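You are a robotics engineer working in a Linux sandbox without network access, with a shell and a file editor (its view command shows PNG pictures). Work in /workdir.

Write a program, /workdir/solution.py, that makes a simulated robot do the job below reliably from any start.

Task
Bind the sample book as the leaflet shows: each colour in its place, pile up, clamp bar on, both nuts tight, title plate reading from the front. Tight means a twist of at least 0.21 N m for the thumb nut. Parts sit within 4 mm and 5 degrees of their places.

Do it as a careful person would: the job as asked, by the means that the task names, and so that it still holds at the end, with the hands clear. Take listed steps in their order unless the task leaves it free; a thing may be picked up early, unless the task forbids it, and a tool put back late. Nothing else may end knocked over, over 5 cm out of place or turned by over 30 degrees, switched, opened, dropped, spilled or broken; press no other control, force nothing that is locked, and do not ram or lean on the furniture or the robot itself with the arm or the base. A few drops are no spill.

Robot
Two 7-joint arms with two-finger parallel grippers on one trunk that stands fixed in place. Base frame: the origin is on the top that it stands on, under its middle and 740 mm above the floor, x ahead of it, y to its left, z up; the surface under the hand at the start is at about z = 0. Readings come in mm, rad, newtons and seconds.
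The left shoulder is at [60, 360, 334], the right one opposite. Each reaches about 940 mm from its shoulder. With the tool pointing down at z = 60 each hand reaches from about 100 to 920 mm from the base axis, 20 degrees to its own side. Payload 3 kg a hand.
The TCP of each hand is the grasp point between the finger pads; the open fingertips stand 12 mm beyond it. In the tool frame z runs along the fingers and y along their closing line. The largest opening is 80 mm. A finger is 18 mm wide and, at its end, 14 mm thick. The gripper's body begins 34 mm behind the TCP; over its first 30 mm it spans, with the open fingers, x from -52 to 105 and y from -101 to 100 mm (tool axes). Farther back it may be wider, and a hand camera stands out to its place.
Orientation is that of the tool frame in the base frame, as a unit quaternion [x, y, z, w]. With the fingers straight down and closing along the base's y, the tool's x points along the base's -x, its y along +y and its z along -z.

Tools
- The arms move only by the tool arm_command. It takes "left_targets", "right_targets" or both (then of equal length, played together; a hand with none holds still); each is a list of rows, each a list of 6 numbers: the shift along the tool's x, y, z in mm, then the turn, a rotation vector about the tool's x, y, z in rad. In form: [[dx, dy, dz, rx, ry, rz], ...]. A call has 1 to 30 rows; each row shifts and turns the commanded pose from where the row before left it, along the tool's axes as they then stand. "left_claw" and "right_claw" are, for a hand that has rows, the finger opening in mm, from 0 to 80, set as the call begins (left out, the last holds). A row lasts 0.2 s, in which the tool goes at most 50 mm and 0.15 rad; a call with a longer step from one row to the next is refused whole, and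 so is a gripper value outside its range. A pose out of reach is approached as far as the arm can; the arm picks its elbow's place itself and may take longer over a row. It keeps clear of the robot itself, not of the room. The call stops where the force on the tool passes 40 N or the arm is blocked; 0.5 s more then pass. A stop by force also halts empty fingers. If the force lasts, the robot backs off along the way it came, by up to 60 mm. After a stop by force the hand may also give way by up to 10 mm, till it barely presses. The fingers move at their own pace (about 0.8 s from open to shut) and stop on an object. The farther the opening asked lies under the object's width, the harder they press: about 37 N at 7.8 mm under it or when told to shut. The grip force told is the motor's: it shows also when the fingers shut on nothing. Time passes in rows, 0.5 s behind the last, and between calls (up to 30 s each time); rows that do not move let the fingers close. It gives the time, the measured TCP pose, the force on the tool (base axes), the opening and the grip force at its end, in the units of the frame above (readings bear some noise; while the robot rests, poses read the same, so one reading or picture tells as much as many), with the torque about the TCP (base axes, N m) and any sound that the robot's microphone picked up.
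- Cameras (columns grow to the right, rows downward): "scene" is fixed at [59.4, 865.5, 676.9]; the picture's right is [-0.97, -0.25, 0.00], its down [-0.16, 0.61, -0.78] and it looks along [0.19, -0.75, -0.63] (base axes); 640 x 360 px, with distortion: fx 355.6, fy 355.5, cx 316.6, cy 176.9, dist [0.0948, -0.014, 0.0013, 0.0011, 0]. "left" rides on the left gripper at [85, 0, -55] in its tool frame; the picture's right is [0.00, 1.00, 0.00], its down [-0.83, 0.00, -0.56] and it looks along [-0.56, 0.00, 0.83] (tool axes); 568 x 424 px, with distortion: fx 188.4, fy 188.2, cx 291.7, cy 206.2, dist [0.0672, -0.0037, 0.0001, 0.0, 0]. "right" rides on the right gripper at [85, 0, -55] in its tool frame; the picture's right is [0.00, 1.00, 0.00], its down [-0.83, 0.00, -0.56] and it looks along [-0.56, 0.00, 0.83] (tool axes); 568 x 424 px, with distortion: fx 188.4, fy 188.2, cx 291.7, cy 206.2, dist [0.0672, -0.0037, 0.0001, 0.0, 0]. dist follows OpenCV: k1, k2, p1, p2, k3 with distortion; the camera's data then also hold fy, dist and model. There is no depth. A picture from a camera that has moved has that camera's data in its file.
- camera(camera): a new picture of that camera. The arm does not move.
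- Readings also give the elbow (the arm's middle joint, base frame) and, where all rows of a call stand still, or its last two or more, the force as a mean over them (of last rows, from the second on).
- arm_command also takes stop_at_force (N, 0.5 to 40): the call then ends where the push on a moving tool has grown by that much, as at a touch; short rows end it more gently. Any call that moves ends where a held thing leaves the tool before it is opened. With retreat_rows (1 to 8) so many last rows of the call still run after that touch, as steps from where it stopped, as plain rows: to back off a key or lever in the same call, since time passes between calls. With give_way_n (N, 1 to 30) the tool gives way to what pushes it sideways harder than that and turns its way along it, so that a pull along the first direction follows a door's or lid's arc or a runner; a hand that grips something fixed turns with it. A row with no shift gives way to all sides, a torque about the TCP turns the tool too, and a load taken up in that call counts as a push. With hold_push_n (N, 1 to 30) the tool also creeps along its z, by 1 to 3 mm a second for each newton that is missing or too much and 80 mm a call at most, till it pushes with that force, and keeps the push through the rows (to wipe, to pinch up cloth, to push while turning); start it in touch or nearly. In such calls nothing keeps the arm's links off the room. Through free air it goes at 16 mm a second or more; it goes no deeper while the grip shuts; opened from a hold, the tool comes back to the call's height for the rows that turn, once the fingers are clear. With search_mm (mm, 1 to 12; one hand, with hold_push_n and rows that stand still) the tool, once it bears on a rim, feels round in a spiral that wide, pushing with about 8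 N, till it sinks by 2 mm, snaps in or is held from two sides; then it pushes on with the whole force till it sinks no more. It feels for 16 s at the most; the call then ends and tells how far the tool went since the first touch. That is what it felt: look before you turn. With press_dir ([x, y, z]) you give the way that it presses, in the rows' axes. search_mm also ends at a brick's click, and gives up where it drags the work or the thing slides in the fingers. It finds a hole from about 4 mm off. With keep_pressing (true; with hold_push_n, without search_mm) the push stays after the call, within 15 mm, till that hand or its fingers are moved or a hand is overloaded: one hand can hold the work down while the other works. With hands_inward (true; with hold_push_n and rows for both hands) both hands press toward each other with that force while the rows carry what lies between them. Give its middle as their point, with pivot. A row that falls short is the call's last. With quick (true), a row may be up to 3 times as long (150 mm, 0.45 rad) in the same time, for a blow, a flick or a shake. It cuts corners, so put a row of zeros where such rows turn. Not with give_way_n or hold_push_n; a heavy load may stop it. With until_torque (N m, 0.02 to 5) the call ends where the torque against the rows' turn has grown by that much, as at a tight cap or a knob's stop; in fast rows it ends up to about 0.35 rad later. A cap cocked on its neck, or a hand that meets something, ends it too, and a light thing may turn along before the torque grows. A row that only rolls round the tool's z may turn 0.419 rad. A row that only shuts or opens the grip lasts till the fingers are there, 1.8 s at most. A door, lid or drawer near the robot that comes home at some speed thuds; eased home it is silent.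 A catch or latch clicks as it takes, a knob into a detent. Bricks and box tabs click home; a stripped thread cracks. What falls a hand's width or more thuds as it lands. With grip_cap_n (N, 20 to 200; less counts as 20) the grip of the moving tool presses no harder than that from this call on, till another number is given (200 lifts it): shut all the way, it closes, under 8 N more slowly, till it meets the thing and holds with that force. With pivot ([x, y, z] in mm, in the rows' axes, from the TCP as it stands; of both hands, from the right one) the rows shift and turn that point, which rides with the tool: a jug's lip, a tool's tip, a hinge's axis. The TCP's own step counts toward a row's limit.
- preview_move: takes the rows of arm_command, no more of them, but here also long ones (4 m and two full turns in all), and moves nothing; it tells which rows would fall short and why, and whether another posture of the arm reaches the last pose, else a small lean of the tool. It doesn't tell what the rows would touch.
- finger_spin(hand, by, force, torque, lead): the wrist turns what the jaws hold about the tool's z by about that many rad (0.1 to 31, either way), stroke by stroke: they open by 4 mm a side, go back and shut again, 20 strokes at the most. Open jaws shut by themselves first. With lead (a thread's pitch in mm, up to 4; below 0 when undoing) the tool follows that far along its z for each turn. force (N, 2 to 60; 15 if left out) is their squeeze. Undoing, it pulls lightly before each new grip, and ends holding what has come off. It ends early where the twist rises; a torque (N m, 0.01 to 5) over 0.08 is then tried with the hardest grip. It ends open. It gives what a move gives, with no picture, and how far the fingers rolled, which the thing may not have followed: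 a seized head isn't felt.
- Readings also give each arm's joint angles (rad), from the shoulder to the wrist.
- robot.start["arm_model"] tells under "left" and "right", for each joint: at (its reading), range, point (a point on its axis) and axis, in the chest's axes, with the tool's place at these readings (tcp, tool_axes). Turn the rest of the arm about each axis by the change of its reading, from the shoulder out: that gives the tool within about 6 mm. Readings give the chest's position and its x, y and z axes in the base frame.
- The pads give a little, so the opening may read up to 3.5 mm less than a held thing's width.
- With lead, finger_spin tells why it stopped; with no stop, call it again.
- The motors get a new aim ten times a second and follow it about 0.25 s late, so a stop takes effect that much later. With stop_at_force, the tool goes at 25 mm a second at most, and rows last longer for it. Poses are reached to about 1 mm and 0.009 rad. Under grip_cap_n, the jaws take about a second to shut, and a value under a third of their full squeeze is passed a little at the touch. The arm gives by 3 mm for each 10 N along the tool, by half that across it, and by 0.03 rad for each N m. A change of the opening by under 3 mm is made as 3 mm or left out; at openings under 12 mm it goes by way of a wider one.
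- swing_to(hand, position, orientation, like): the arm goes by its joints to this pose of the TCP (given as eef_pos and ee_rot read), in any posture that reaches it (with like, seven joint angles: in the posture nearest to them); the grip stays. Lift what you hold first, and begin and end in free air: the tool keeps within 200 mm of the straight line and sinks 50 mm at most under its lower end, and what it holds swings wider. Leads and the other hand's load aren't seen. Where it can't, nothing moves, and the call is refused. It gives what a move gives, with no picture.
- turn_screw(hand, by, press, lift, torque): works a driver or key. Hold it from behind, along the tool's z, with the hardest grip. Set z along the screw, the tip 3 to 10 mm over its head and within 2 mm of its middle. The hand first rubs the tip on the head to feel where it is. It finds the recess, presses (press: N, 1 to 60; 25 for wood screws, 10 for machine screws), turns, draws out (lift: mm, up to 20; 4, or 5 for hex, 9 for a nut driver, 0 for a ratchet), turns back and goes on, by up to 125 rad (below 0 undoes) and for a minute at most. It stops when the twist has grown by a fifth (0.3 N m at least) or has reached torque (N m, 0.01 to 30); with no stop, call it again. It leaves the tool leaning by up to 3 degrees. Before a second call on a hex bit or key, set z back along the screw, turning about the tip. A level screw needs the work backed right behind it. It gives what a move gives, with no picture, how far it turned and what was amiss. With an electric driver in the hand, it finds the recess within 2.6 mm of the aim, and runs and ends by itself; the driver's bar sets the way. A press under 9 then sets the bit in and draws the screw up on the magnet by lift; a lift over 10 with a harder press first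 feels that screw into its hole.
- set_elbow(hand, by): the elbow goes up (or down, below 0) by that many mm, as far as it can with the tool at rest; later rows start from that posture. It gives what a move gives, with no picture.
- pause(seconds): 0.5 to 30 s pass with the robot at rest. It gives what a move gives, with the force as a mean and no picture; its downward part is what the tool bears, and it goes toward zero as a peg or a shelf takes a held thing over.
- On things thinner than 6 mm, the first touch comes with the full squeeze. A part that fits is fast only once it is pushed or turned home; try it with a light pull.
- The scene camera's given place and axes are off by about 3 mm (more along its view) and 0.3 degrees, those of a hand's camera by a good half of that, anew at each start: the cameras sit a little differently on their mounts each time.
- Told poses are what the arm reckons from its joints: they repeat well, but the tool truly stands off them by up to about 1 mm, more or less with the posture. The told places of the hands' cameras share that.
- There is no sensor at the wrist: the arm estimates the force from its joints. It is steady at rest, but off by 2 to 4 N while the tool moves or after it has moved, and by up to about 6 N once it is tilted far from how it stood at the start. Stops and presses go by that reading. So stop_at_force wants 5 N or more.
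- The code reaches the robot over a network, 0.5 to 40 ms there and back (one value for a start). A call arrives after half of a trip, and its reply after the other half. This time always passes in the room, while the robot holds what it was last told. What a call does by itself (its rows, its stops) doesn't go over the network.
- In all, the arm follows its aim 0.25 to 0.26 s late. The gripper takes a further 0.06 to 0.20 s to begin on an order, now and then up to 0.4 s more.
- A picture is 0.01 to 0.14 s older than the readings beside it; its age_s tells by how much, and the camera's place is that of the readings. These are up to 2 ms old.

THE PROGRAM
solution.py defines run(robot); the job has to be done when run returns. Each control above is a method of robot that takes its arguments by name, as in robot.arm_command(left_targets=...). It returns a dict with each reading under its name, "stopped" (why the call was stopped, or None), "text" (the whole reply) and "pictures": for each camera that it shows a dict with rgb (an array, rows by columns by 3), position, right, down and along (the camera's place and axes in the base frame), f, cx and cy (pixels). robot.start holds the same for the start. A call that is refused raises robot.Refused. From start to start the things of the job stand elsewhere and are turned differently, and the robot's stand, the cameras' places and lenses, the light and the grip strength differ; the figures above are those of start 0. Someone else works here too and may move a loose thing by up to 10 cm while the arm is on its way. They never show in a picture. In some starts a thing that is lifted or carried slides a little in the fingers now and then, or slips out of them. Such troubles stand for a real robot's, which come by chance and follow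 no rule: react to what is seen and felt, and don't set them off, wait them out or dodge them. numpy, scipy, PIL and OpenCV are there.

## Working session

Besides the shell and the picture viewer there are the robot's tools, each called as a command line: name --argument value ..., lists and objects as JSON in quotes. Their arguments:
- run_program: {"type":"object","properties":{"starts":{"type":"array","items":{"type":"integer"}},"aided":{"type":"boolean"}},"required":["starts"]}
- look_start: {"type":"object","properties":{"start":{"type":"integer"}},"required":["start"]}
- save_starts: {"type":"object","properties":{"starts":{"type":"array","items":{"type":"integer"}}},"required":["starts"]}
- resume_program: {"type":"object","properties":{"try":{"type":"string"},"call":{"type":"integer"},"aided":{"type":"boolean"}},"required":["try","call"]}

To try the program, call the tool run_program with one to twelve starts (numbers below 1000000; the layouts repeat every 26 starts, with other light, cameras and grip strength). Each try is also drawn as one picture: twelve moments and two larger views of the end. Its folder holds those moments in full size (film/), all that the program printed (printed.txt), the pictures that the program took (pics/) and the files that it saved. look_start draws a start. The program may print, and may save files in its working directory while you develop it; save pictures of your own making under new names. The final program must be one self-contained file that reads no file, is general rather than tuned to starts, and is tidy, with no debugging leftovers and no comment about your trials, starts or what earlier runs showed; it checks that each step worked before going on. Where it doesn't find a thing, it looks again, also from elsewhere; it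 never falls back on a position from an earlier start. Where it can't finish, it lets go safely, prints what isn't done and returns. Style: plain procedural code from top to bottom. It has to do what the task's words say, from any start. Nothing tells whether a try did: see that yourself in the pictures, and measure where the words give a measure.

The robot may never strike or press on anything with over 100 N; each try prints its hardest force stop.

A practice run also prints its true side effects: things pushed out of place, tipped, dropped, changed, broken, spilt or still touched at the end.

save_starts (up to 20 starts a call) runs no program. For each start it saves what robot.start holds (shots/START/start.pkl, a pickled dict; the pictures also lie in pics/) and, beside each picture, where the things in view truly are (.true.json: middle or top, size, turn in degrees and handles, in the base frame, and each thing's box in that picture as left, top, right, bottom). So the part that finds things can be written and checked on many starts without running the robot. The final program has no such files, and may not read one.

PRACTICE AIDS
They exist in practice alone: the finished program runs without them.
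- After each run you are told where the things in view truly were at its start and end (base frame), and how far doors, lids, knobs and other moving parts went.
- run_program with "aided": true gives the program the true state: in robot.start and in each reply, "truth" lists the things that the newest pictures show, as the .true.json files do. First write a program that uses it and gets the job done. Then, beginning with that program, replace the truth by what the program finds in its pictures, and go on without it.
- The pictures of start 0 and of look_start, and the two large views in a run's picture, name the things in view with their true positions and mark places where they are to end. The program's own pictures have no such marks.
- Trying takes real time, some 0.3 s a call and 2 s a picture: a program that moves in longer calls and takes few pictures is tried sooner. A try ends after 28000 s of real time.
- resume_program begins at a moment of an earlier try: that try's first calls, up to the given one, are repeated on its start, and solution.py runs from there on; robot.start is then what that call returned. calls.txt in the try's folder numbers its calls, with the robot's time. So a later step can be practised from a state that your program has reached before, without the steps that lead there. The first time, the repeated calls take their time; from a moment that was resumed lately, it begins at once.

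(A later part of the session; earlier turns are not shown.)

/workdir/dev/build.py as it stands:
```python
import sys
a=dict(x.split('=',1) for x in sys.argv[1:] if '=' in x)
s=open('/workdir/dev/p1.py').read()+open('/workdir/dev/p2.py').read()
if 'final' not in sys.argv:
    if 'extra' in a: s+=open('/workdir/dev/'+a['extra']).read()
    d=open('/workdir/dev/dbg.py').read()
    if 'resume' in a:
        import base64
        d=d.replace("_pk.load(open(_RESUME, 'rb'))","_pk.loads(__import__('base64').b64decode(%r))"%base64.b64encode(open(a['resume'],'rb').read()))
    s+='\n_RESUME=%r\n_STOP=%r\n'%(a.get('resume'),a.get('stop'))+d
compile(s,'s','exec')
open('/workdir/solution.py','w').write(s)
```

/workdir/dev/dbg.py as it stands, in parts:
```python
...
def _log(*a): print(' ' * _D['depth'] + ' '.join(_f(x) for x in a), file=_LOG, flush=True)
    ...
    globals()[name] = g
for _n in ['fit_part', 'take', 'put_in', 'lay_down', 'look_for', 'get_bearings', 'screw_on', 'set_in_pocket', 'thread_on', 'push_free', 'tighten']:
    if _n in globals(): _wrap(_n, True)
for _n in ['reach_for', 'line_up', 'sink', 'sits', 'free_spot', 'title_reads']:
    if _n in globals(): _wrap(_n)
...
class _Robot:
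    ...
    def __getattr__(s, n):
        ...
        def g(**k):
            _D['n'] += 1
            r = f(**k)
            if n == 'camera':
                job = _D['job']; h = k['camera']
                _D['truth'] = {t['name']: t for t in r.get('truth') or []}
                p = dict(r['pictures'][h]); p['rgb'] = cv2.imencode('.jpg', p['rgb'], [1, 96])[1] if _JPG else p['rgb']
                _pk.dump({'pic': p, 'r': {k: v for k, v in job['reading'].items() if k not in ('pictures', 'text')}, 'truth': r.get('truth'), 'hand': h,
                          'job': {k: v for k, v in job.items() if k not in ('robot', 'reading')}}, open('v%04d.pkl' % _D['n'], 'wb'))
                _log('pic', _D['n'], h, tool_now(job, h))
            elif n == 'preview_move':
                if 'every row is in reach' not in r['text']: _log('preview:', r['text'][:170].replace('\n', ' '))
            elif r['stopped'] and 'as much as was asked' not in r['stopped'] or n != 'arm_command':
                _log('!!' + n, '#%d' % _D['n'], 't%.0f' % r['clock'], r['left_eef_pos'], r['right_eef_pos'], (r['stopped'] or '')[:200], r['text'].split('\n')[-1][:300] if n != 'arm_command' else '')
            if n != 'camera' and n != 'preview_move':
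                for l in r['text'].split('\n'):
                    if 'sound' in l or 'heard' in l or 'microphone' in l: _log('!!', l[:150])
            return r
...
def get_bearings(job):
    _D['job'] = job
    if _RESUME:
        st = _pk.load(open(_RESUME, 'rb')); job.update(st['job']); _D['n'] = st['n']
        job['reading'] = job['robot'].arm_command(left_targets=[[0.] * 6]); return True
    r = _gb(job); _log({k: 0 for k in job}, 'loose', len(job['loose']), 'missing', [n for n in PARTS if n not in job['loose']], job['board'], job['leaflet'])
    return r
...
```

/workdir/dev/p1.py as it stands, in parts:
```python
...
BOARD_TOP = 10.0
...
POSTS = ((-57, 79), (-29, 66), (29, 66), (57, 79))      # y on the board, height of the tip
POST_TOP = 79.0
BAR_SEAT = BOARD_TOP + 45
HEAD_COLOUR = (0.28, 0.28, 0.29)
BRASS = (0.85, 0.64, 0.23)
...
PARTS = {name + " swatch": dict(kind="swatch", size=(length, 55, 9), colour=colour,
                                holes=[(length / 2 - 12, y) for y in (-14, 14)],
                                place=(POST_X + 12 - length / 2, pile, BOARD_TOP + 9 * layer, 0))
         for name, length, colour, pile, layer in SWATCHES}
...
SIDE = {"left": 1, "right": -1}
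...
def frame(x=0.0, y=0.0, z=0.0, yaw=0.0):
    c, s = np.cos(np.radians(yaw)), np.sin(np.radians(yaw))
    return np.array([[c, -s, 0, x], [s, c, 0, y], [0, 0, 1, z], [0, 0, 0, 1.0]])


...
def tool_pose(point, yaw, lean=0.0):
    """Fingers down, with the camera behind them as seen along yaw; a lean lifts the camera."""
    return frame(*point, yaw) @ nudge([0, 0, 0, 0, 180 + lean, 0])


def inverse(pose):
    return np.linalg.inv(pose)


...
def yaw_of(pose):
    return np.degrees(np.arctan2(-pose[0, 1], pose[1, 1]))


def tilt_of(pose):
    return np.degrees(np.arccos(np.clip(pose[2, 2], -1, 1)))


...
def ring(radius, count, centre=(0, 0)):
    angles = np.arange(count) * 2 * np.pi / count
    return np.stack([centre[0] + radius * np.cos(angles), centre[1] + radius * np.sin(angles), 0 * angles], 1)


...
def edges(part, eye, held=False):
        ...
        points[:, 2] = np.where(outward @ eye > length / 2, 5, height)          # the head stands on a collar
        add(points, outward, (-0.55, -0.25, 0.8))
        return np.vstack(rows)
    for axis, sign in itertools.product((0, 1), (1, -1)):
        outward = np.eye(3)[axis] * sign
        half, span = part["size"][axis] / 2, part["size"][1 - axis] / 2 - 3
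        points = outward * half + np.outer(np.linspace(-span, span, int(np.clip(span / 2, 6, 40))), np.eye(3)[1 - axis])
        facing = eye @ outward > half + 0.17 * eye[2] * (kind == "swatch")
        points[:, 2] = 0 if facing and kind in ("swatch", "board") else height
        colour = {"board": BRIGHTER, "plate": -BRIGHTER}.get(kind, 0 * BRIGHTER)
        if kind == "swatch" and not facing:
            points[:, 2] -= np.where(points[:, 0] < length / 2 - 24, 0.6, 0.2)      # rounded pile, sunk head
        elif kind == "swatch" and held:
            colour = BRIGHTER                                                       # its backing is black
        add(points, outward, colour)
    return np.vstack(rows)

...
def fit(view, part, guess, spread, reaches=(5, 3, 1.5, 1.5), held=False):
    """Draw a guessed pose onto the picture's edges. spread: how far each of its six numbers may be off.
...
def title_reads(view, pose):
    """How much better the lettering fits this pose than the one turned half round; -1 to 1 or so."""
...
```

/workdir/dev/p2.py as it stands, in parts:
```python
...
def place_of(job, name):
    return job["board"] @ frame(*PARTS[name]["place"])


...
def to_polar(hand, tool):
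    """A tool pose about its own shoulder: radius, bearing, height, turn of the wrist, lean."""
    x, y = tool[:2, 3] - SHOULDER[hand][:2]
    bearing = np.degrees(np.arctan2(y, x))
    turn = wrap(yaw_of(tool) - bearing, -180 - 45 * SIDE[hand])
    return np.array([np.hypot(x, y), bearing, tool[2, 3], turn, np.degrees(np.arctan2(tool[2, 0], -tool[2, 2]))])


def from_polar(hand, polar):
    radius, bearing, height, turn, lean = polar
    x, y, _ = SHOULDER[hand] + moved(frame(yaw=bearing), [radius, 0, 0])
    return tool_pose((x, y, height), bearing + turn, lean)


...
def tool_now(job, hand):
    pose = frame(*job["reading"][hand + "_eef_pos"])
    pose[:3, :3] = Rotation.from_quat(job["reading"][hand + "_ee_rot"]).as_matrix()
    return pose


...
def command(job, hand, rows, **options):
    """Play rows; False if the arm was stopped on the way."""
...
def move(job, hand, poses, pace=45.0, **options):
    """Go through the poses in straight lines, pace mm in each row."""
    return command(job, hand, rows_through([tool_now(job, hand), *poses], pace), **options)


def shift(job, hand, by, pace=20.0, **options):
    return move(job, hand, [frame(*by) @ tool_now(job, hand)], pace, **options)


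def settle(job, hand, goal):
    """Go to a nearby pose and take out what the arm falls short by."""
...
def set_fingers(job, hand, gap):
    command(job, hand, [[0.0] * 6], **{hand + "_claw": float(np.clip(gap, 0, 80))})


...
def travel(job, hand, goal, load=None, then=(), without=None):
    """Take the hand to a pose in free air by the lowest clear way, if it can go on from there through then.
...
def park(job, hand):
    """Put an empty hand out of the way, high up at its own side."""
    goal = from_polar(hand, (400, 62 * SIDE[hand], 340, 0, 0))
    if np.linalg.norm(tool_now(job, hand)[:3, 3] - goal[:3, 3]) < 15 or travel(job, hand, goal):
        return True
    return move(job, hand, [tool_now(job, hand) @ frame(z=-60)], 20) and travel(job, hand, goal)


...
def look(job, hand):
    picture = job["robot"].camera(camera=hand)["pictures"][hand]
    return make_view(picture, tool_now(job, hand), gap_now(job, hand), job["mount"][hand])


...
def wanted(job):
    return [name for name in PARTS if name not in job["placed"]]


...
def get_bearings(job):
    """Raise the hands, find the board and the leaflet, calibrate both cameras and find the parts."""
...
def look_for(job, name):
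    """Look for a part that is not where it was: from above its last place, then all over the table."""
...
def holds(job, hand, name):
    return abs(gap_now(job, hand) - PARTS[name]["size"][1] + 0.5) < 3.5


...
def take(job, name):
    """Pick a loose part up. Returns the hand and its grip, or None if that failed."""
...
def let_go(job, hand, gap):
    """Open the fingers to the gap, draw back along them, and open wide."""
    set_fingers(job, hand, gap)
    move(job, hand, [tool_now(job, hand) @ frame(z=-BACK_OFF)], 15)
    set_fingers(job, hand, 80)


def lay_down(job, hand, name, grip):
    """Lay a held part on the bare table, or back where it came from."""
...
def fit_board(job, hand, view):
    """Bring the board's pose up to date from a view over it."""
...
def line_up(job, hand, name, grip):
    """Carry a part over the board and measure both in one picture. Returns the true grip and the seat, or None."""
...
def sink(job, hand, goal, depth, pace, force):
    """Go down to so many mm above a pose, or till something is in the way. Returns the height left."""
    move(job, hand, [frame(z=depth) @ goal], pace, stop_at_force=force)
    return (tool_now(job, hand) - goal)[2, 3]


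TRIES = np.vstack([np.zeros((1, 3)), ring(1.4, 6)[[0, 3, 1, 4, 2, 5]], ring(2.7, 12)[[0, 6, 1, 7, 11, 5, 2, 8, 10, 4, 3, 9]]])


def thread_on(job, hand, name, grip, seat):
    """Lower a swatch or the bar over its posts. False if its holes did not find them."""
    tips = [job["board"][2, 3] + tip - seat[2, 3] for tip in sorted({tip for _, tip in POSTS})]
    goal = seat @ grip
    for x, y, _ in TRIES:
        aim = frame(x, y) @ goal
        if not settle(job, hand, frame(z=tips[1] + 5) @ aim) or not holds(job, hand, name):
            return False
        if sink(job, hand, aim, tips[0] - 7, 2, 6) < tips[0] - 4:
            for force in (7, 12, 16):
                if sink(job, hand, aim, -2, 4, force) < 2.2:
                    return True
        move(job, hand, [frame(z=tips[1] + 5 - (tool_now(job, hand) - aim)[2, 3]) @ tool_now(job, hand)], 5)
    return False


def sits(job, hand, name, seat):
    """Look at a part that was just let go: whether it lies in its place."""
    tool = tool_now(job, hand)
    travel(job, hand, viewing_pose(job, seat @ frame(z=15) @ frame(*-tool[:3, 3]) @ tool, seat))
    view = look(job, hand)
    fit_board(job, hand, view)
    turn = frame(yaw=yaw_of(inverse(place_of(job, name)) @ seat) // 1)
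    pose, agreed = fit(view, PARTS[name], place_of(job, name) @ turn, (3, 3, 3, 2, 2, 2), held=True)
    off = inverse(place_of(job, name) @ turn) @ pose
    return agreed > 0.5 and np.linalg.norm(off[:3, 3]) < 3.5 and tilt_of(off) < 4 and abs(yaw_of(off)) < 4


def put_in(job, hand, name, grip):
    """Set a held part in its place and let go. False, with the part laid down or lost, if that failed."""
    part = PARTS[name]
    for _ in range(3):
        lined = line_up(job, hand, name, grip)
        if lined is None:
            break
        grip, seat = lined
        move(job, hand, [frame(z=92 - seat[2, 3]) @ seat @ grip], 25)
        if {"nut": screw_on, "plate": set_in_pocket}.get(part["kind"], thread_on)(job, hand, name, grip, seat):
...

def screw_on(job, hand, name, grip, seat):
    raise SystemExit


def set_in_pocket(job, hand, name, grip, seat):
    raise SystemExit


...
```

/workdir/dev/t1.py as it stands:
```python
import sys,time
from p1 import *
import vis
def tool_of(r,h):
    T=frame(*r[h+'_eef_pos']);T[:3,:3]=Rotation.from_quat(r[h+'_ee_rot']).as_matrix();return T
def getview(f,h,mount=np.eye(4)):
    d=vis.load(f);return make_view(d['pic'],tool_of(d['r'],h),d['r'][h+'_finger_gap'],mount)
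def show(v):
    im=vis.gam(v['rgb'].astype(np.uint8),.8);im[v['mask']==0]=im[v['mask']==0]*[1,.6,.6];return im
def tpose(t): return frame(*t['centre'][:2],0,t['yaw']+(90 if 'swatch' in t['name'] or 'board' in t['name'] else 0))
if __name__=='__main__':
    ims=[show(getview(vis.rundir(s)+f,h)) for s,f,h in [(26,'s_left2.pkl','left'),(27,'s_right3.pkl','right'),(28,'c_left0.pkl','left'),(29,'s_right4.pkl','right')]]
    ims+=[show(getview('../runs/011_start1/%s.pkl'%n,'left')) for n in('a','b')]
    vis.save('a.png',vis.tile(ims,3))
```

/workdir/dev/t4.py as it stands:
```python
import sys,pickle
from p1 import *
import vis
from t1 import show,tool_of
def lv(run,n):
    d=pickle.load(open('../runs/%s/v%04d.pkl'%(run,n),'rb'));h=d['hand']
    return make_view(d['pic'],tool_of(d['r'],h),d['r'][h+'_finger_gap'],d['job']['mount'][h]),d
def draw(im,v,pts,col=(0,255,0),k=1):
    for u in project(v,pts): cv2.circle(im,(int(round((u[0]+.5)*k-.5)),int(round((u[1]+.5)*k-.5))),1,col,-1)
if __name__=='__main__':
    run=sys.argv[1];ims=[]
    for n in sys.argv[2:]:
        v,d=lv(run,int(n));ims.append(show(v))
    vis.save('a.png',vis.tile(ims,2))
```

```bash
cd /workdir; grep -v "pic \|!!pause" runs/022_start0/log.txt | cut -c1-200 | sed 's/\.00//g;s/\.0,/,/g'
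```

```text
>fit_part first nut #833
 back yaw -91.1 z 84.1 0.03 [0.08, 0.06, 0.08, 0.07, 0.08, 0.06] 0.07 (-1.63,0.09,1.63) 40.60  (29, -90.0)
 shut yaw -91.6 z 83.8 0.06 [0.07, 0.07, 0.05, 0.07, 0.06, 0.07] 0.07 (-2.26,-0.44,1.79) 26.30  (29, -90.0)
 free yaw -114.6 z 83.7 0.05 [0.03, 0.05, 0.04, 0.06, 0.06, 0.06] 0.05 (-1.32,-0.49,1.02) 25.20  (358, -90.0)
 free yaw -137.4 z 83.6 -0.03 [-0.03, -0.04, -0.03, -0.03, -0.02, -0.04] -0.03 (1.48,-1.53,0.59) 25.50  (335, -90.0)
 free yaw -160.4 z 83.5 -0.05 [-0.03, -0.04, -0.04, -0.03, -0.02, -0.02] -0.03 (-0.95,0.74,1.05) 25.50  (312, -90.0)
 step yaw -165.5 z 83.3 -0.04 [-0.06, -0.07, -0.05, -0.05, -0.05, -0.06] -0.06 (-4.32,5.91,14.94) 25.50  (307, -90.0)
 step yaw -170.5 z 83.2 0.04 [0, 0.01, 0, 0.01, 0.02, 0.0] 0.01 (-5.07,5.73,15.23) 25.50  (302, -90.0)
 step yaw -175.5 z 83.2 0.06 [0.02, 0.02, 0.01, 0.03, 0.01, 0.04] 0.02 (-4.27,2.36,14.64) 25.50  (297, -90.0)
 step yaw 179.3 z 83.1 0.03 [-0.01, -0.04, -0.03, -0.02, -0.01, -0.04] -0.02 (-3.84,1.89,15.52) 25.50  (291, -90.0)
 step yaw 174.0 z 83.1 0.02 [-0.05, -0.05, -0.06, -0.05, -0.06, -0.04] -0.05 (-2.89,2.44,15.22) 25.50  (286, -90.0)
 step yaw 169.2 z 83.0 0.07 [0.05, 0.03, 0.01, 0.02, 0.04, 0.03] 0.03 (-2.72,2.70,14.37) 25.50  (281, -90.0)
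 step yaw 164.1 z 82.9 0.06 [-0.03, -0.01, 0, -0.01, 0.03, -0.01] -0.01 (-3.05,0.74,13.96) 25.50  (276, -90.0)
 step yaw 159.1 z 82.7 0.14 [0.03, 0.1, -0.02, 0.03, 0.02, -0.06] 0.02 (-2.36,0.77,14.23) 25.50  (272, -90.0)
 step yaw 153.8 z 82.5 0.27 [0.16, 0.19, 0.09, 0.12, 0.09, 0.09] 0.12 (-2.99,0.49,13.89) 25.50  (266, -90.0)
 step yaw 148.9 z 82.2 0.40 [0.28, 0.17, 0.09, 0.2, 0.24, 0.16] 0.19 (-3.39,1.72,15.11) 25.50  (262, -90.0)
 step yaw 143.6 z 81.9 0.41 [0.27, 0.15, 0.15, 0.1, 0.14, 0.08] 0.15 (-2.39,0.78,14.24) 25.50  (257, -90.0)
 step yaw 138.8 z 81.7 0.49 [0.27, 0.28, 0.14, 0.04, 0.12, 0.19] 0.17 (-2.11,1.64,13.77) 25.50  (252, -90.0)
 step yaw 133.6 z 81.4 0.43 [0.19, 0.11, 0.11, 0.11, 0.1, 0.11] 0.12 (-2.45,-0.21,14.22) 25.50  (249, -90.0)
 step yaw 128.7 z 80.8 0.38 [0.18, 0.23, 0.05, 0.02, 0.01, 0.12] 0.10 (-1.76,-2.30,14.22) 26  (248, -90.0)
 step yaw 123.1 z 80.8 0.29 [0.13, 0.2, 0.16, 0.15, 0.11, 0.0] 0.12 (-2.01,-1.97,14.59) 26.50  (247, -90.0)
 step yaw 117.7 z 80.8 0.26 [0.26, 0.13, -0.02, 0.12, 0.14, 0.11] 0.12 (-2.82,-2.27,15.25) 27  (247, -91.0)
 step yaw 112.4 z 80.7 0.19 [0.19, 0.03, 0.07, 0.05, 0.04, 0.03] 0.07 (-3.31,-1.50,15.11) 27  (247, -91.0)
 step yaw 107.2 z 80.7 0.19 [0.17, 0.17, 0.1, 0.07, 0.04, 0.06] 0.10 (-1.86,-2.41,16.24) 27  (247, -91.0)
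 step yaw 101.6 z 80.7 0.06 [0.03, 0.05, 0.02, -0.1, -0.12, -0.08] -0.03 (-1.05,-1.05,14.14) 26.80  (246, -90.0)
 step yaw 96.3 z 80.7 -0.09 [-0.08, -0.1, -0.09, -0.26, -0.15, -0.09] -0.13 (-1.20,-0.51,14.71) 26.30  (246, -90.0)
 step yaw 91.5 z 80.4 -0.09 [-0.23, -0.15, -0.27, -0.05, -0.03, -0.27] -0.17 (-2.38,-0.35,14.66) 25.50  (247, -90.0)
 step yaw 87.1 z 80.3 0.46 [0.31, 0.28, 0.31, 0.11, 0.25, 0.16] 0.24 (-3.89,1.21,14.50) 25.50  (247, -91.0)
 step yaw 81.9 z 80.1 0.25 [0.1, 0.06, 0.14, -0.01, 0.02, 0.0] 0.05 (-3.71,2.79,15.25) 26  (246, -91.0)
 step yaw 76.8 z 79.9 0.38 [0.28, 0.18, 0.14, 0.06, 0.2, 0.17] 0.17 (-5.90,4.51,13.93) 26.50  (245, -91.0)
cpu 2.92
```

```bash
cd /workdir/dev
python3 - <<'E'
s=open('p2.py').read()
a=s.index("TRIES = ");b=s.index("def sits(")
s=s[:a]+'''TRIES = np.vstack([np.zeros((1, 3)), ring(1.4, 6)[[0, 3, 1, 4, 2, 5]], ring(2.7, 12)[[0, 6, 1, 7, 11, 5, 2, 8, 10, 4, 3, 9]]])


def feel_in(job, hand, name, goal, top, through):
    """Dip a held part toward the goal at one spot after another, from above the height top,
    till it gets below the height through. Returns the goal as it was found, or None."""
    for x, y, _ in TRIES:
        aim = frame(x, y) @ goal
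        if not settle(job, hand, frame(z=top + 5) @ aim) or not holds(job, hand, name):
            return None
        height = sink(job, hand, aim, through - 4, 2, 6)
        if height < through:
            return aim
        shift(job, hand, (0, 0, top + 5 - height), 5)
    return None


def thread_on(job, hand, name, grip, seat):
    """Lower a swatch or the bar over its posts. False if its holes did not find them."""
    tips = [job["board"][2, 3] + tip - seat[2, 3] for tip in sorted({tip for _, tip in POSTS})]
    aim = feel_in(job, hand, name, seat @ grip, tips[1], tips[0] - 4)
    if aim is None:
        return False
    if any(sink(job, hand, aim, -2, 4, force) < 2.2 for force in (7, 12, 16)):
        return True
    move(job, hand, [frame(z=tips[1] + 5) @ aim], 5)
    return False


def twist_now(job, hand):
    return job["reading"][hand + "_ft_torque"][2]


def tighten(job, hand, centre):
    """Run a nut down its thread, stroke by stroke, till it takes the twist. The hand bears down as it turns,
    so that the board stays put. centre is where the TCP goes."""
    radius, bearing = to_polar(hand, frame(*centre))[:2]
    start, idle = from_polar(hand, (radius, bearing, centre[2], 90, 0)), []
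    for _ in range(24):
        set_fingers(job, hand, 40)
        turn = to_polar(hand, tool_now(job, hand))[3]
        shift(job, hand, (0, 0, centre[2] - tool_now(job, hand)[2, 3]))
        command(job, hand, [[0, 0, 0, 0, 0, np.radians(turn - 90) / 10]] * 10)
        settle(job, hand, start)
        set_fingers(job, hand, 0)
        if not holds(job, hand, "first nut"):
            return False
        idle.append(twist_now(job, hand))
        if command(job, hand, [[0, 0, 0, 0, 0, 0.2]] * 13, hold_push_n=12, until_torque=0.25):
            continue
        firm = 0
        for _ in range(10):
            command(job, hand, [[0, 0, 0, 0, 0, 0.03]] * 3, hold_push_n=15, keep_pressing=True)
            firm += twist_now(job, hand) - np.median(idle) > TIGHT
            if firm == 2:
                return True
    return False


def screw_on(job, hand, name, grip, seat):
    """Set a nut on its post, then take it anew on its axis and tighten it."""
    tip = job["board"][2, 3] + POST_TOP - seat[2, 3]
    if feel_in(job, hand, name, seat @ grip, tip, tip - 4) is None:
        return False
    nut = tool_now(job, hand) @ inverse(grip)
    return tighten(job, hand, np.array([*nut[:2, 3], seat[2, 3] + 20]))


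'''+s[b:]
a=s.index("def screw_on(job, hand, name, grip, seat):\n    raise");b=s.index("def set_in_pocket")
s=s[:a]+s[b:]
open('p2.py','w').write(s)
s=open('p1.py').read()
s=s.replace("BAR_SEAT = BOARD_TOP + 45\n","BAR_SEAT = BOARD_TOP + 45.5\nTIGHT = 0.32                                            # N m; the task's 0.21 and a margin for the reading's noise\n")
open('p1.py','w').write(s)
s=open('dbg.py').read()
s=s.replace("for _n in ['reach_for',","for _n in ['twist_now', 'reach_for',")
s=s.replace("r['stopped'] and 'as much as was asked' not in r['stopped'] or","r['stopped'] and 'force on the tool changed' not in r['stopped'] or")
open('dbg.py','w').write(s)
E
cat > x1.py <<'E'

def set_in_pocket(job, hand, name, grip, seat):
    goal = seat @ grip
    for x, y in [(0,0),(1,0),(-1,0),(0,1),(0,-1),(2,0),(-2,0),(0,2),(0,-2),(3,0),(-3,0),(0,3),(0,-3),(4,0)]:
        aim = frame(x, y) @ goal
        settle(job, hand, frame(z=8) @ aim)
        h = sink(job, hand, aim, -4, 1.5, 6)
        command(job, hand, [[0] * 6] * 3, hold_push_n=6)
        _log(x, y, h, tool_now(job, hand) , job['reading'][hand + '_wrist_force'], [(t['centre'], t['tilt'], t['foot_top_z']) for t in job['robot'].camera(camera=hand)['truth'] if 'plate' in t['name'] or 'board' in t['name']])
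        shift(job, hand, (0, 0, 8 - h), 5)
    raise SystemExit
E
cat >> p2.py <<'E'
E
cd ..; python3 - <<'E'
s=open('/workdir/dev/x1.py').read()
E
python3 dev/build.py resume=runs/016_start0/state_first_nut.pkl extra=x1.py
```

```text
(no output)
```

resume_program --try "016_start0" --call 831 --aided true

```text
start 0: the program ran to its end; ended at 1486 s after 415 calls; force stops 1, the hardest at 40 N; side effects: wj title is still touched; picture: runs/023_start0/film.png
truly, at the start (base frame, mm): grey swatch middle [432.0, -229.0, 5.0], turned 3.0 degrees; brown swatch middle [429.0, 148.0, 5.0], turned -90.0 degrees; red swatch middle [396.0, 499.0, 5.0], turned -98.0 degrees; blue swatch middle [340.0, -309.0, 5.0], turned -175.0 degrees; beige swatch middle [554.0, -339.0, 5.0], turned -152.0 degrees; orange swatch middle [467.0, 328.0, 5.0], turned -89.0 degrees; black swatch middle [440.0, 241.0, 5.0], turned -71.0 degrees; yellow swatch middle [221.0, -203.0, 5.0], turned -34.0 degrees; clamp bar middle [348.0, 398.0, 5.0], turned -6.0 degrees; title plate middle [365.0, -505.0, 7.0], turned 125.0 degrees; thumb nut middle [304.0, 232.0, 8.0], turned 94.0 degrees; thumb nut middle [225.0, -293.0, 8.0], turned 59.0 degrees; leaflet middle [629.0, -15.0, 133.0], turned -90.0 degrees; sample board middle [340.0, -15.0, 39.0], turned -90.0 degrees
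truly, at the end (base frame, mm): grey swatch middle [362.0, 27.0, 16.0], turned -90.0 degrees; brown swatch middle [360.0, -57.0, 16.0], turned -91.0 degrees; red swatch middle [373.0, 29.0, 24.0], turned -90.0 degrees; blue swatch middle [371.0, -57.0, 24.0], turned -91.0 degrees; beige swatch middle [384.0, 28.0, 33.0], turned -90.0 degrees; orange swatch middle [382.0, -57.0, 33.0], turned -91.0 degrees; green swatch middle [394.0, 28.0, 42.0], turned -90.0 degrees; purple swatch middle [393.0, -57.0, 42.0], turned -91.0 degrees; black swatch middle [405.0, 28.0, 51.0], turned -90.0 degrees; yellow swatch middle [404.0, -58.0, 51.0], turned -91.0 degrees; clamp bar middle [429.0, -15.0, 61.0], turned -91.0 degrees; title plate middle [260.0, -7.0, 23.0], turned -92.0 degrees; thumb nut middle [428.0, -72.0, 73.0], turned 164.0 degrees; sample board middle [341.0, -14.0, 39.0], turned -91.0 degrees; leaflet middle [629.0, -15.0, 133.0], turned -90.0 degrees
```

```bash
cd /workdir; grep -v "pic " runs/023_start0/log.txt | sed 's/ from \[[^]]*\]//; s/\.00//g; s/twist_now left ->/tw/; s/twist_now right ->/tw/' | cut -c1-200 | awk '/^ *tw /{printf "%s ",$2;next}{print}'
```

```text
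>fit_part first nut #832
 >take first nut #832
  reach_for first nut -> (left,[0.0 0.0 15.0 y-150.0 t-0.0],47.40)
 take -> (left,[0.1 0.3 15.2 y-149.7 t-0.3])
 >put_in left first nut [0.1 0.3 15.2 y-149.7 t-0.3] #841
  fit first nut ([317.9 -14.1 98.0 y149.4 t0.4],0.91)
  fit sample board ([341.8 -14.2 0.1 y-0.2 t0.0],1) truth (341,-15,39) -90 0
  line_up left first nut [0.1 0.3 15.2 y-149.7 t-0.3] -> ([1.2 -0.3 15.2 y0.0 t0.0],[429.6 -71.5 65.6 y-0.2 t0.0])
  >screw_on left first nut [1.2 -0.3 15.2 y0.0 t0.0] [429.6 -71.5 65.6 y-0.2 t0.0] #845
   sink left [430.7 -71.8 80.8 y-0.2 t-0.0] 5.45 2 6 -> 12.70
   sink left [432.1 -71.8 80.8 y-0.2 t-0.0] 5.45 2 6 -> 13.50
   sink left [429.3 -71.8 80.8 y-0.2 t-0.0] 5.45 2 6 -> 6.70
   >tighten left [428.3 -72.   85.6] #855
0.04 -0.06 -0.05 -0.15 -0.04 0.01 -0.14 -0.10 -0.19 -0.20 0.02 -0.09 -0.07 -0.12 -0.11 -0.03     !!arm_command #966 t1137 (428.70,-71.40,83.80) (248.90,-712.70,340.80) stopped in row 11 (left hand): the torque grew by the amount asked; the commanded pose is now the measured one 
0.13 0.34 0.33    tighten -> True
  screw_on -> True
  fit sample board ([341.3 -13.2 -0.3 y-0.9 t0.1],1) truth (341,-14,39) -91 0
  fit first nut ([428.4 -71.6 65.1 y-0.9 t0.1],0)
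  sits left first nut [429.6 -71.5 65.6 y-0.2 t0.0] -> False
 put_in -> True
fit_part -> True
>fit_part second nut #975
 >take second nut #975
  reach_for second nut -> (right,[0.0 0.0 15.0 y75.0 t-0.0],47.40)
 take -> (right,[0.2 0.5 14.2 y75.4 t0.1])
 >put_in right second nut [0.2 0.5 14.2 y75.4 t0.1] #989
  fit second nut ([317.4 -13.8 98.4 y-76.5 t0.2],0.95)
  fit sample board ([340.5 -14.1 0.3 y-1.1 t0.0],1) truth (341,-14,39) -91 0
  line_up right second nut [0.2 0.5 14.2 y75.4 t0.1] -> ([1.6 0.2 13.9 y0.0 t0.0],[429.6 41.2 65.9 y-1.1 t0.0])
  >screw_on right second nut [1.6 0.2 13.9 y0.0 t0.0] [429.6 41.2 65.9 y-1.1 t0.0] #993
   sink right [431.2 41.4 79.8 y-1.1 t-0.0] 5.47 2 6 -> 6.24
   >tighten right [429.3  41.2  85.9] #997
-0.21 -0.19 -0.11 -0.18 -0.21 -0.12 -0.14     !!arm_command #1048 t1255 (248.40,713.50,340) (429.50,40.80,84.50) stopped in row 3 (right hand): the force on the tool passed its limit at 40 N (the readings are from after the stop); the command
-0.15 -0.03 -0.08 0.03 -0.07 -0.13 -0.11 -0.07 -0.08 -0.02 -0.04 -0.04 -0.16 -0.20 -0.21 -0.17 -0.16 -0.13 -0.28     !!arm_command #1119 t1362 (248.50,713.40,340) (429.70,41,83.90) stopped in row 4 (right hand): the torque grew by the amount asked; the commanded pose is now the measured one 
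-0.20 0.02 -0.19 -0.12 -0.17 -0.09 0 -0.12 -0.12 -0.06 -0.13     !!arm_command #1135 t1382 (248.40,713.50,340) (430.20,41.20,85.10) stopped in row 12 (right hand): the torque grew by the amount asked; the commanded pose is now the measured one 
0.36 0.18    tighten -> True
  screw_on -> True
  fit sample board ([340.4 -14.2 0.4 y-1.3 t0.0],1) truth (341,-14,39) -91 0
  fit second nut ([431.4 41.3 65.2 y-1.2 t0.9],0.96)
  sits right second nut [429.6 41.2 65.9 y-1.1 t0.0] -> True
 put_in -> True
fit_part -> True
>fit_part title plate #1143
 >take title plate #1143
  reach_for title plate -> (right,[0.0 0.0 17.0 y180.0 t-0.0],44)
  title_reads [364.6 -505.2 -0.8 y124.7 t0.1] -> 0.69
 take -> (right,[-0.3 0.1 17.0 y179.6 t-0.1])
 >put_in right title plate [-0.3 0.1 17.0 y179.6 t-0.1] #1155
  fit title plate ([338.0 -41.6 100.0 y-90.7 t0.4],0.75) truth (339,-36,108) -92 0
  fit title plate ([339.0 -39.9 103.0 y-92.1 t4.4],0.58) truth (339,-36,108) -92 0
  fit title plate ([338.4 -43.1 98.6 y-91.3 t3.6],0.70) truth (339,-36,108) -92 0
  fit title plate ([338.9 -40.2 103.3 y-91.9 t4.1],0.58) truth (339,-36,108) -92 0
  fit title plate ([338.0 -48.0 99.8 y-90.8 t0.7],0.75) truth (339,-36,108) -92 0
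  fit title plate ([339.2 -23.2 100.9 y-91.7 t0.4],0.52) truth (339,-36,108) -92 0
  fit title plate ([338.2 -48.9 98.6 y-91.3 t3.0],0.67) truth (339,-36,108) -92 0
  fit title plate ([338.4 -46.7 102.5 y-91.3 t3.4],0.64) truth (339,-36,108) -92 0
  fit title plate ([339.0 -25.7 97.5 y-91.4 t4.5],0.63) truth (339,-36,108) -92 0
  fit title plate ([338.9 -17.9 97.9 y-91.1 t3.6],0.58) truth (339,-36,108) -92 0
  fit title plate ([339.7 -21.9 103.6 y-92.2 t3.7],0.55) truth (339,-36,108) -92 0
  fit title plate ([338.1 -56.1 97.9 y-90.6 t12.3],0.59) truth (339,-36,108) -92 0
  fit sample board ([340.4 -14.0 0.2 y-1.0 t0.0],1) truth (341,-14,39) -91 0
  line_up right title plate [-0.3 0.1 17.0 y179.6 t-0.1] -> ([-4.4 1.2 18.1 y178.8 t-1.0],[254.3 -12.5 10.3 y-91.0 t0.0])
  >set_in_pocket right title plate [-4.4 1.2 18.1 y178.8 t-1.0] [254.3 -12.5 10.3 y-91.0 t0.0] #1159
   sink right [255.6 -8.1 28.4 y87.8 t-1.0] -4 1.50 6 -> 2.73
   0 0 2.73 [255.6 -7.5 30.4 y88.1 t-1.4] (-2.30,3.60,5.30) (((256,-6,20),1,(12,28)),((341,-14,39),0,(0,79)))
   sink right [256.6 -8.1 28.4 y87.8 t-1.0] -4 1.50 6 -> 3.73
   1 0 3.73 [256.8 -7.2 31.9 y87.5 t-1.1] (-2.70,-0.90,7.20) (((257,-7,21),1,(14,29)),((341,-14,39),0,(0,79)))
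   sink right [254.6 -8.1 28.4 y87.8 t-1.0] -4 1.50 6 -> 2.63
   -1 0 2.63 [255.3 -7.2 30.1 y88.1 t-1.5] (-0.20,2.70,4.20) (((255,-6,20),2,(11,28)),((341,-14,39),0,(0,79)))
   sink right [255.6 -7.1 28.4 y87.8 t-1.0] -4 1.50 6 -> 1.73
   0 1 1.73 [255.5 -7.4 29.9 y87.6 t-1.5] (2.50,1.30,5.20) (((255,-6,20),2,(11,28)),((341,-14,39),0,(0,79)))
   sink right [255.6 -9.1 28.4 y87.8 t-1.0] -4 1.50 6 -> 1.53
   0 -1 1.53 [255.8 -9.7 29.9 y87.7 t-1.4] (-2.30,1,4.80) (((256,-9,20),2,(11,28)),((341,-14,39),0,(0,79)))
   sink right [257.6 -8.1 28.4 y87.8 t-1.0] -4 1.50 6 -> 3.63
   2 0 3.63 [257.7 -7.4 31.9 y87.6 t-0.9] (-3.10,2,7.20) (((258,-6,22),1,(14,30)),((341,-14,39),0,(0,79)))
   sink right [253.6 -8.1 28.4 y87.8 t-1.0] -4 1.50 6 -> 3.23
   -2 0 3.23 [254.1 -7.6 31.3 y87.9 t-0.6] (3.90,1.70,4.90) (((254,-7,21),1,(14,28)),((341,-14,39),0,(0,79)))
   sink right [255.6 -6.1 28.4 y87.8 t-1.0] -4 1.50 6 -> 3.93
   0 2 3.93 [255.6 -6.2 32.1 y87.4 t-0.9] (-0.40,0.30,5.70) (((255,-5,22),1,(14,29)),((341,-14,39),0,(0,79)))
   sink right [255.6 -10.1 28.4 y87.8 t-1.0] -4 1.50 6 -> 2.03
   0 -2 2.03 [255.6 -8.6 29.7 y87.9 t-1.8] (-1.30,0.20,7.90) (((256,-8,20),2,(11,28)),((341,-14,39),0,(0,79)))
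   sink right [258.6 -8.1 28.4 y87.8 t-1.0] -4 1.50 6 -> 4.23
   3 0 4.23 [259.0 -7.7 31.9 y87.7 t-0.6] (-3.10,-0.40,5.70) (((259,-7,22),0,(15,29)),((341,-14,39),0,(0,79)))
   sink right [252.6 -8.1 28.4 y87.8 t-1.0] -4 1.50 6 -> 3.83
   -3 0 3.83 [252.4 -7.6 31.7 y87.7 t-0.6] (-1.30,1.30,5.20) (((253,-7,22),0,(15,28)),((341,-14,39),0,(0,79)))
   sink right [255.6 -5.1 28.4 y87.8 t-1.0] -4 1.50 6 -> 3.03
   0 3 3.03 [255.7 -4.5 30.9 y87.7 t-1.5] (-2.30,-0.20,6.10) (((256,-4,21),1,(13,28)),((341,-14,39),0,(0,79)))
   sink right [255.6 -11.1 28.4 y87.8 t-1.0] -4 1.50 6 -> 1.93
   0 -3 1.93 [255.6 -11.1 29.6 y87.8 t-1.5] (-1,-2.50,6.20) (((256,-10,19),2,(11,28)),((341,-14,39),0,(0,79)))
   sink right [259.6 -8.1 28.4 y87.8 t-1.0] -4 1.50 6 -> 3.83
   4 0 3.83 [259.8 -7.8 32.1 y87.7 t-0.7] (-1.50,-1.40,6.20) (((260,-7,22),0,(15,29)),((341,-14,39),0,(0,79)))
cpu 5.59
```

```bash
cd /workdir; grep "pic " runs/023_start0/log.txt | head -9; sed -n 1040,1052p runs/023_start0/calls.txt; cd dev;  python3 t4.py 023_start0 $(ls ../runs/023_start0 | grep "^v" | sed 's/v0*//;s/.pkl//' | sed -n '3p;7,9p' | tr '\n' ' ')
```

```text
  pic 835 left [224.7 -293.8 83.6 y-150.2 t0.2]
  pic 844 left [319.0 -14.4 113.2 y-0.3 t-0.5]
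  pic 975 left [341.1 6.5 113.0 y-86.6 t0.2]
  pic 981 right [303.7 233.9 82.4 y74.6 t-0.2]
  pic 992 right [319.0 -13.6 112.3 y-1.0 t-0.1]
  pic 1143 right [318.2 -16.8 112.6 y8.3 t-0.2]
  pic 1146 right [365.3 -504.9 87.6 y-55.2 t0.0]
  pic 1158 right [339.3 -37.1 118.1 y88.1 t-0.6]
   pic 1166 right [255.6 -7.5 30.4 y88.1 t-1.4]
1040 1246.0 s arm_command
1041 1247.4 s arm_command
1042 1248.1 s arm_command
1043 1250.6 s arm_command
1044 1251.3 s arm_command
1045 1252.0 s arm_command
1046 1252.7 s arm_command
1047 1253.8 s arm_command
1048 1254.9 s arm_command
1049 1256.0 s arm_command
1050 1257.1 s arm_command
1051 1258.3 s arm_command
1052 1259.4 s arm_command
```

View /workdir/dev/a.png

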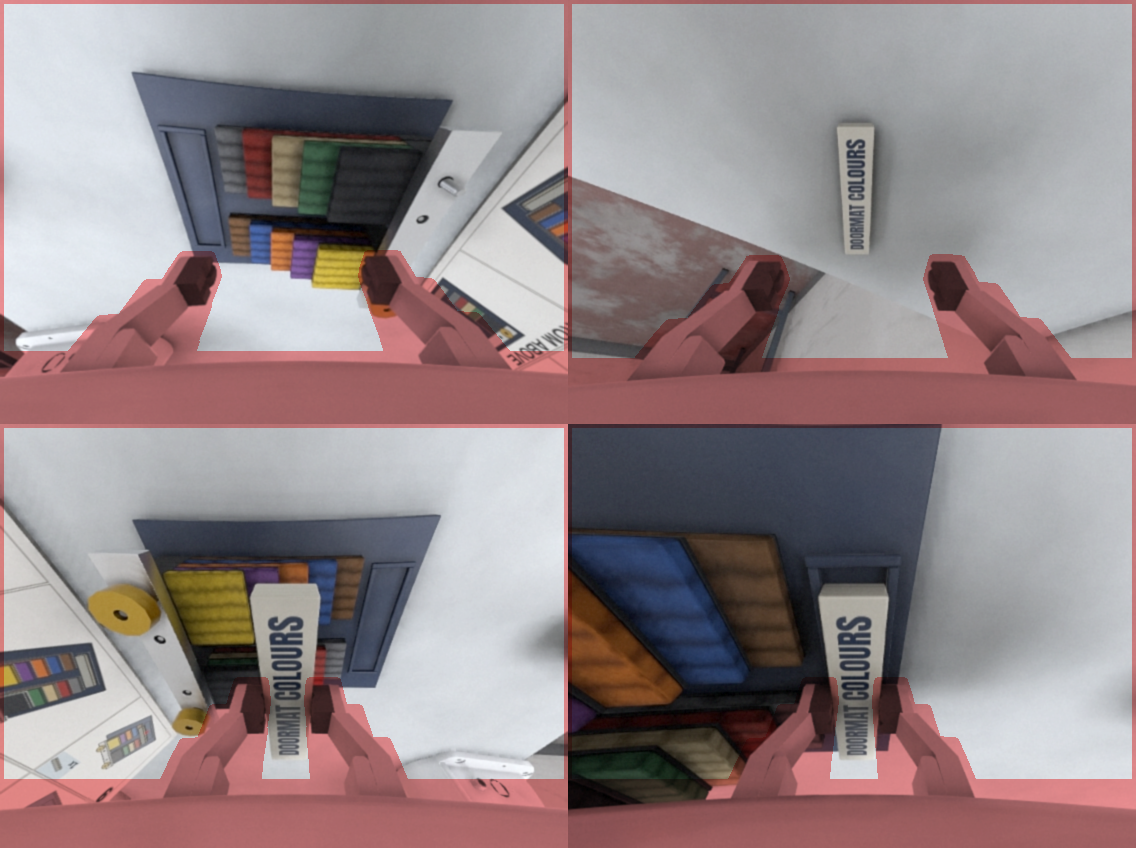

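```bash
cd /workdir/dev
cat > x2.py <<'E'

def nuts(job, hand):
    n, b = sorted([t for t in job['robot'].camera(camera=hand)['truth'] if 'nut' in t['name'] and t['centre'][2] > 40 or 'board' in t['name']], key=lambda t: t['name'])[::-1]
    return (n['yaw'] - b['yaw']) % 360, b['yaw']
def st(job, hand, tag):
    r = job['reading']
    _log(tag, 'yaw %.1f z %.1f' % (yaw_of(tool_now(job, hand)), tool_now(job, hand)[2, 3]), r[hand + '_ft_torque'][2], r[hand + '_wrist_force'], r[hand + '_finger_gap'], (r['stopped'] or '')[:60], str(nuts(job, hand)))

def fit_part(job, name):
    hand = 'left'
    command(job, hand, [[0, 0, 0, 0, 0, -0.3]] * 10); st(job, hand, 'back')
    set_fingers(job, hand, 0); st(job, hand, 'shut')
    command(job, hand, [[0, 0, 2, 0, 0, 0]] * 2); st(job, hand, 'press')
    command(job, hand, [[0] * 6] * 2); st(job, hand, 'still')
    command(job, hand, [[0] * 6] * 2); st(job, hand, 'still')
    command(job, hand, [[0, 0, 0, 0, 0, 0.2]] * 3, until_torque=0.25); st(job, hand, 'roll')
    command(job, hand, [[0, 0, 0, 0, 0, 0.2]] * 13, until_torque=0.25); st(job, hand, 'roll')
    for k in range(4):
        command(job, hand, [[0, 0, 0, 0, 0, 0.03]] * 3); st(job, hand, 'step')
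    set_fingers(job, hand, 40); st(job, hand, 'open')
    command(job, hand, [[0] * 6] * 2); st(job, hand, 'still')
    raise SystemExit
E
cd ..; python3 dev/build.py resume=runs/019_start0/state_first_nut.pkl extra=x2.py
```

```text
(no output)
```

resume_program --try "020_start0" --call 882 --aided true

```text
start 0: the program ran to its end; ended at 1149 s after 27 calls; force stops 0; side effects: none; picture: runs/024_start0/film.png
truly, at the start (base frame, mm): grey swatch middle [432.0, -229.0, 5.0], turned 3.0 degrees; brown swatch middle [429.0, 148.0, 5.0], turned -90.0 degrees; red swatch middle [396.0, 499.0, 5.0], turned -98.0 degrees; blue swatch middle [340.0, -309.0, 5.0], turned -175.0 degrees; beige swatch middle [554.0, -339.0, 5.0], turned -152.0 degrees; orange swatch middle [467.0, 328.0, 5.0], turned -89.0 degrees; black swatch middle [440.0, 241.0, 5.0], turned -71.0 degrees; yellow swatch middle [221.0, -203.0, 5.0], turned -34.0 degrees; clamp bar middle [348.0, 398.0, 5.0], turned -6.0 degrees; title plate middle [365.0, -505.0, 7.0], turned 125.0 degrees; thumb nut middle [304.0, 232.0, 8.0], turned 94.0 degrees; thumb nut middle [225.0, -293.0, 8.0], turned 59.0 degrees; leaflet middle [629.0, -15.0, 133.0], turned -90.0 degrees; sample board middle [340.0, -15.0, 39.0], turned -90.0 degrees
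truly, at the end (base frame, mm): grey swatch middle [363.0, 32.0, 15.0], turned -92.0 degrees; brown swatch middle [359.0, -53.0, 16.0], turned -93.0 degrees; red swatch middle [374.0, 33.0, 24.0], turned -92.0 degrees; blue swatch middle [371.0, -53.0, 24.0], turned -92.0 degrees; beige swatch middle [385.0, 31.0, 33.0], turned -92.0 degrees; orange swatch middle [382.0, -54.0, 33.0], turned -92.0 degrees; green swatch middle [395.0, 32.0, 42.0], turned -92.0 degrees; purple swatch middle [392.0, -54.0, 42.0], turned -92.0 degrees; black swatch middle [406.0, 31.0, 51.0], turned -92.0 degrees; yellow swatch middle [403.0, -55.0, 51.0], turned -92.0 degrees; clamp bar middle [430.0, -12.0, 61.0], turned -92.0 degrees; title plate middle [365.0, -505.0, 7.0], turned 125.0 degrees; thumb nut middle [304.0, 232.0, 8.0], turned 94.0 degrees; thumb nut middle [427.0, -70.0, 73.0], turned 157.0 degrees; sample board middle [341.0, -9.0, 39.0], turned -92.0 degrees; leaflet middle [629.0, -15.0, 133.0], turned -90.0 degrees
```

```bash
cd /workdir; grep -v "pic \|!!pause" runs/024_start0/log.txt | cut -c1-200 | sed 's/\.00//g;s/\.0,/,/g'
```

```text
>fit_part first nut #833
 back yaw -91.3 z 84.0 0.05 (-1.50,0,1.30) 40.60  (29, -90.0)
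 shut yaw -91.5 z 83.9 0.08 (-2.80,0.20,1.40) 26.30  (29, -90.0)
 press yaw -91.5 z 83.7 0.03 (-4.80,3.70,11.20) 25.50  (20, -90.0)
 still yaw -91.5 z 83.7 0.03 (-4.90,3.70,11.20) 25.50  (20, -90.0)
 still yaw -91.5 z 83.7 0.04 (-4.80,3.60,11.10) 25.50  (20, -90.0)
 roll yaw -125.9 z 83.4 0.01 (-3.80,2,9.50) 25.50  (346, -90.0)
 !!arm_command #846 t1142 (428.10,-68.90,82.90) (248.90,-712.60,340.70) stopped in row 8 (left hand): the torque grew by the amount asked; the commanded pose is now the measured one 
 roll yaw 151.6 z 82.9 -0.32 (-3.10,2.20,1.40) 25.50 stopped in row 8 (left hand): the torque grew by the amount  (264, -90.0)
 step yaw 147.4 z 82.9 0.35 (-2.60,0.60,0.10) 25.50  (260, -90.0)
 step yaw 142.2 z 82.9 0.48 (-2.50,0.90,0.90) 25.50  (256, -90.0)
 step yaw 137.3 z 82.8 0.38 (-2,-0.50,1) 25.50  (251, -90.0)
 step yaw 132.0 z 82.7 0.55 (-2.90,-1.20,1.10) 25.50  (249, -92.0)
 open yaw 131.0 z 82.5 -0.08 (-2.60,0,1) 40.60  (249, -92.0)
 still yaw 131.0 z 82.4 -0.07 (-2.60,0,0.90) 40.60  (249, -92.0)
cpu 1.01
```

```bash
cd /workdir/dev; python3 - <<'E'
s=open('p2.py').read()
a=s.index("def twist_now(")
s=s[:a]+'''def set_on_post(job, hand, name, grip, seat):
    """Set a nut over the tip of its post, down to where the thread begins."""
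    tip = job["board"][2, 3] + POST_TOP - seat[2, 3]
    return feel_in(job, hand, name, seat @ grip, tip, tip - 4) is not None


def set_in_pocket(job, hand, name, grip, seat):
    """Feel how high the plate stands on the pocket's rim, then find where it sinks in."""
    beside = frame(4) @ seat @ grip
    if not (move(job, hand, [frame(z=25) @ beside], 20) and settle(job, hand, frame(z=12) @ beside)):
        return False
    rim = sink(job, hand, beside, -1, 2, 6)
    shift(job, hand, (0, 0, 5), 5)
    if feel_in(job, hand, name, seat @ grip, rim, rim - 3) is not None:
        return True
    shift(job, hand, (0, 0, 70))
    return False


def put_in(job, hand, name, grip):
    """Set a held part in its place. Returns its pose there, still in the fingers; or None, with the hand empty."""
    part = PARTS[name]
    lower = {"nut": set_on_post, "plate": set_in_pocket}.get(part["kind"], thread_on)
    for _ in range(3):
        lined = line_up(job, hand, name, grip)
        if lined is None:
            break
        grip, seat = lined
        if move(job, hand, [frame(z=92 - seat[2, 3]) @ seat @ grip], 25) and lower(job, hand, name, grip, seat):
            return tool_now(job, hand) @ inverse(grip)
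        if not holds(job, hand, name):
            break
    if holds(job, hand, name):
        lay_down(job, hand, name, grip)
    else:
        let_go(job, hand, 80)
    return None


def twist_now(job, hand):
    return job["reading"][hand + "_ft_torque"][2]


def tighten(job, hand, name, pose):
    """Run a nut down its thread, stroke by stroke, till it takes the twist. The hand bears down as it turns,
    so that the board stays put."""
    radius, bearing = to_polar(hand, pose)[:2]
    start = from_polar(hand, (radius, bearing, place_of(job, name)[2, 3] + 20, 90, 0))
    press, ease, idle = [[0, 0, 2, 0, 0, 0]] * 2, [[0, 0, -4, 0, 0, 0]], []
    for _ in range(26):
        set_fingers(job, hand, 40)
        command(job, hand, [[0, 0, 0, 0, 0, np.radians(to_polar(hand, tool_now(job, hand))[3] - 90) / 12]] * 12)
        settle(job, hand, start)
        set_fingers(job, hand, 0)
        if not holds(job, hand, name):
            return False
        idle.append(twist_now(job, hand))
        if command(job, hand, press + [[0, 0, 0, 0, 0, 0.2]] * 13 + ease, until_torque=0.25):
            continue
        command(job, hand, press)
        twists = []
        while len(twists) < 3 or len(twists) < 7 and sorted(twists)[-2] < TIGHT:
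            command(job, hand, [[0, 0, 0, 0, 0, 0.03]] * 3)
            twists.append(twist_now(job, hand) - np.median(idle))
        command(job, hand, ease)
        if sorted(twists)[-2] >= TIGHT:
            return True
    return False


def sits(job, hand, name):
    """Look from above the board, if need be from several sides, whether a part lies in its place."""
    for yaw in (0, -70 * SIDE[hand], 40 * SIDE[hand]):
        if travel(job, hand, tool_pose((*job["board"][:2, 3], 165), yaw)):
            view = look(job, hand)
            if fit_board(job, hand, view):
                pose, agreed = fit(view, PARTS[name], place_of(job, name), (3, 3, 1.5, 1, 1, 2), held=True)
                off = inverse(place_of(job, name)) @ pose
                if (agreed > 0.45 and np.linalg.norm(off[:3, 3]) < 3.5 and tilt_of(off) < 4 and abs(yaw_of(off)) < 4
                        and (PARTS[name]["kind"] != "plate" or title_reads(view, pose) > 0)):
                    return True
    return False


def fit_part(job, name):
    """Take one part, set it in its place and see that it is there. False if that could not be done."""
    part = PARTS[name]
    for _ in range(6):
        taken = take(job, name)
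        pose = None if taken is None else put_in(job, taken[0], name, taken[1])
        if pose is None:
            continue
        hand = taken[0]
        job["loose"].pop(name)
        job["placed"][name] = place_of(job, name)
        if part["kind"] == "nut" and not tighten(job, hand, name, pose):
            job["doubts"].append(name + " did not come tight")
        let_go(job, hand, part["size"][1] + 9)
        if sits(job, hand, name):
            return True
        job["placed"].pop(name)
        if not look_for(job, name):
            job["placed"][name] = place_of(job, name)
            job["doubts"].append(name + " went in by touch, but is not seen in its place")
            return True
    return False


def run(robot):
    job = dict(robot=robot, reading=robot.start, mount={hand: np.eye(4) for hand in SIDE}, tint={},
               board=None, leaflet=None, table=None, loose={}, placed={}, doubts=[])
    if not get_bearings(job):
        print("Not done: the board or the leaflet was not found, so nothing is bound.")
        return
    for name in PARTS:
        if not fit_part(job, name):
            break
    for hand in SIDE:
        park(job, hand)
    faults = job["doubts"] + [name + " is not in" for name in wanted(job)]
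    print("Not done: " + "; ".join(faults) + "." if faults else "The sample book is bound.")
'''
s=s.replace("sink(job, hand, aim, -2, 4, force) < 2.2","sink(job, hand, aim, -2, 4, force) < 3")
open('p2.py','w').write(s)
s=open('p1.py').read()
s=s.replace('''if facing and kind in ("swatch", "board") else height''','''if facing and (kind in ("swatch", "board") or kind == "plate" and held) else height''')
open('p1.py','w').write(s)
s=open('dbg.py').read()
s=s.replace("'screw_on', 'set_in_pocket'","'set_on_post', 'set_in_pocket'")
s=s.replace("job.update(st['job'])","job.update(st['job']); job.setdefault('doubts', [])")
open('dbg.py','w').write(s)
E
cat > lg.sh <<'E'
#!/bin/bash
# compact log view
grep -v "pic \|^ *>take\|>put_in\|>thread\|>set_\|^fit_part\|fit sample" $1/log.txt | sed 's/ swatch//g; s/ from \[[^]]*\]//; s/\.00//g; s/twist_now [a-z]* ->/tw/; s/ *sink .*-> /sk /; s/; the commanded pose.*//' | cut -c1-${2:-150} | awk '/^ *(tw|sk) /{printf "%s ",$2;next}{print}'
E
chmod +x lg.sh; cd ..; python3 dev/build.py resume=runs/023_start0/state_title_plate.pkl
```

```text
(no output)
```

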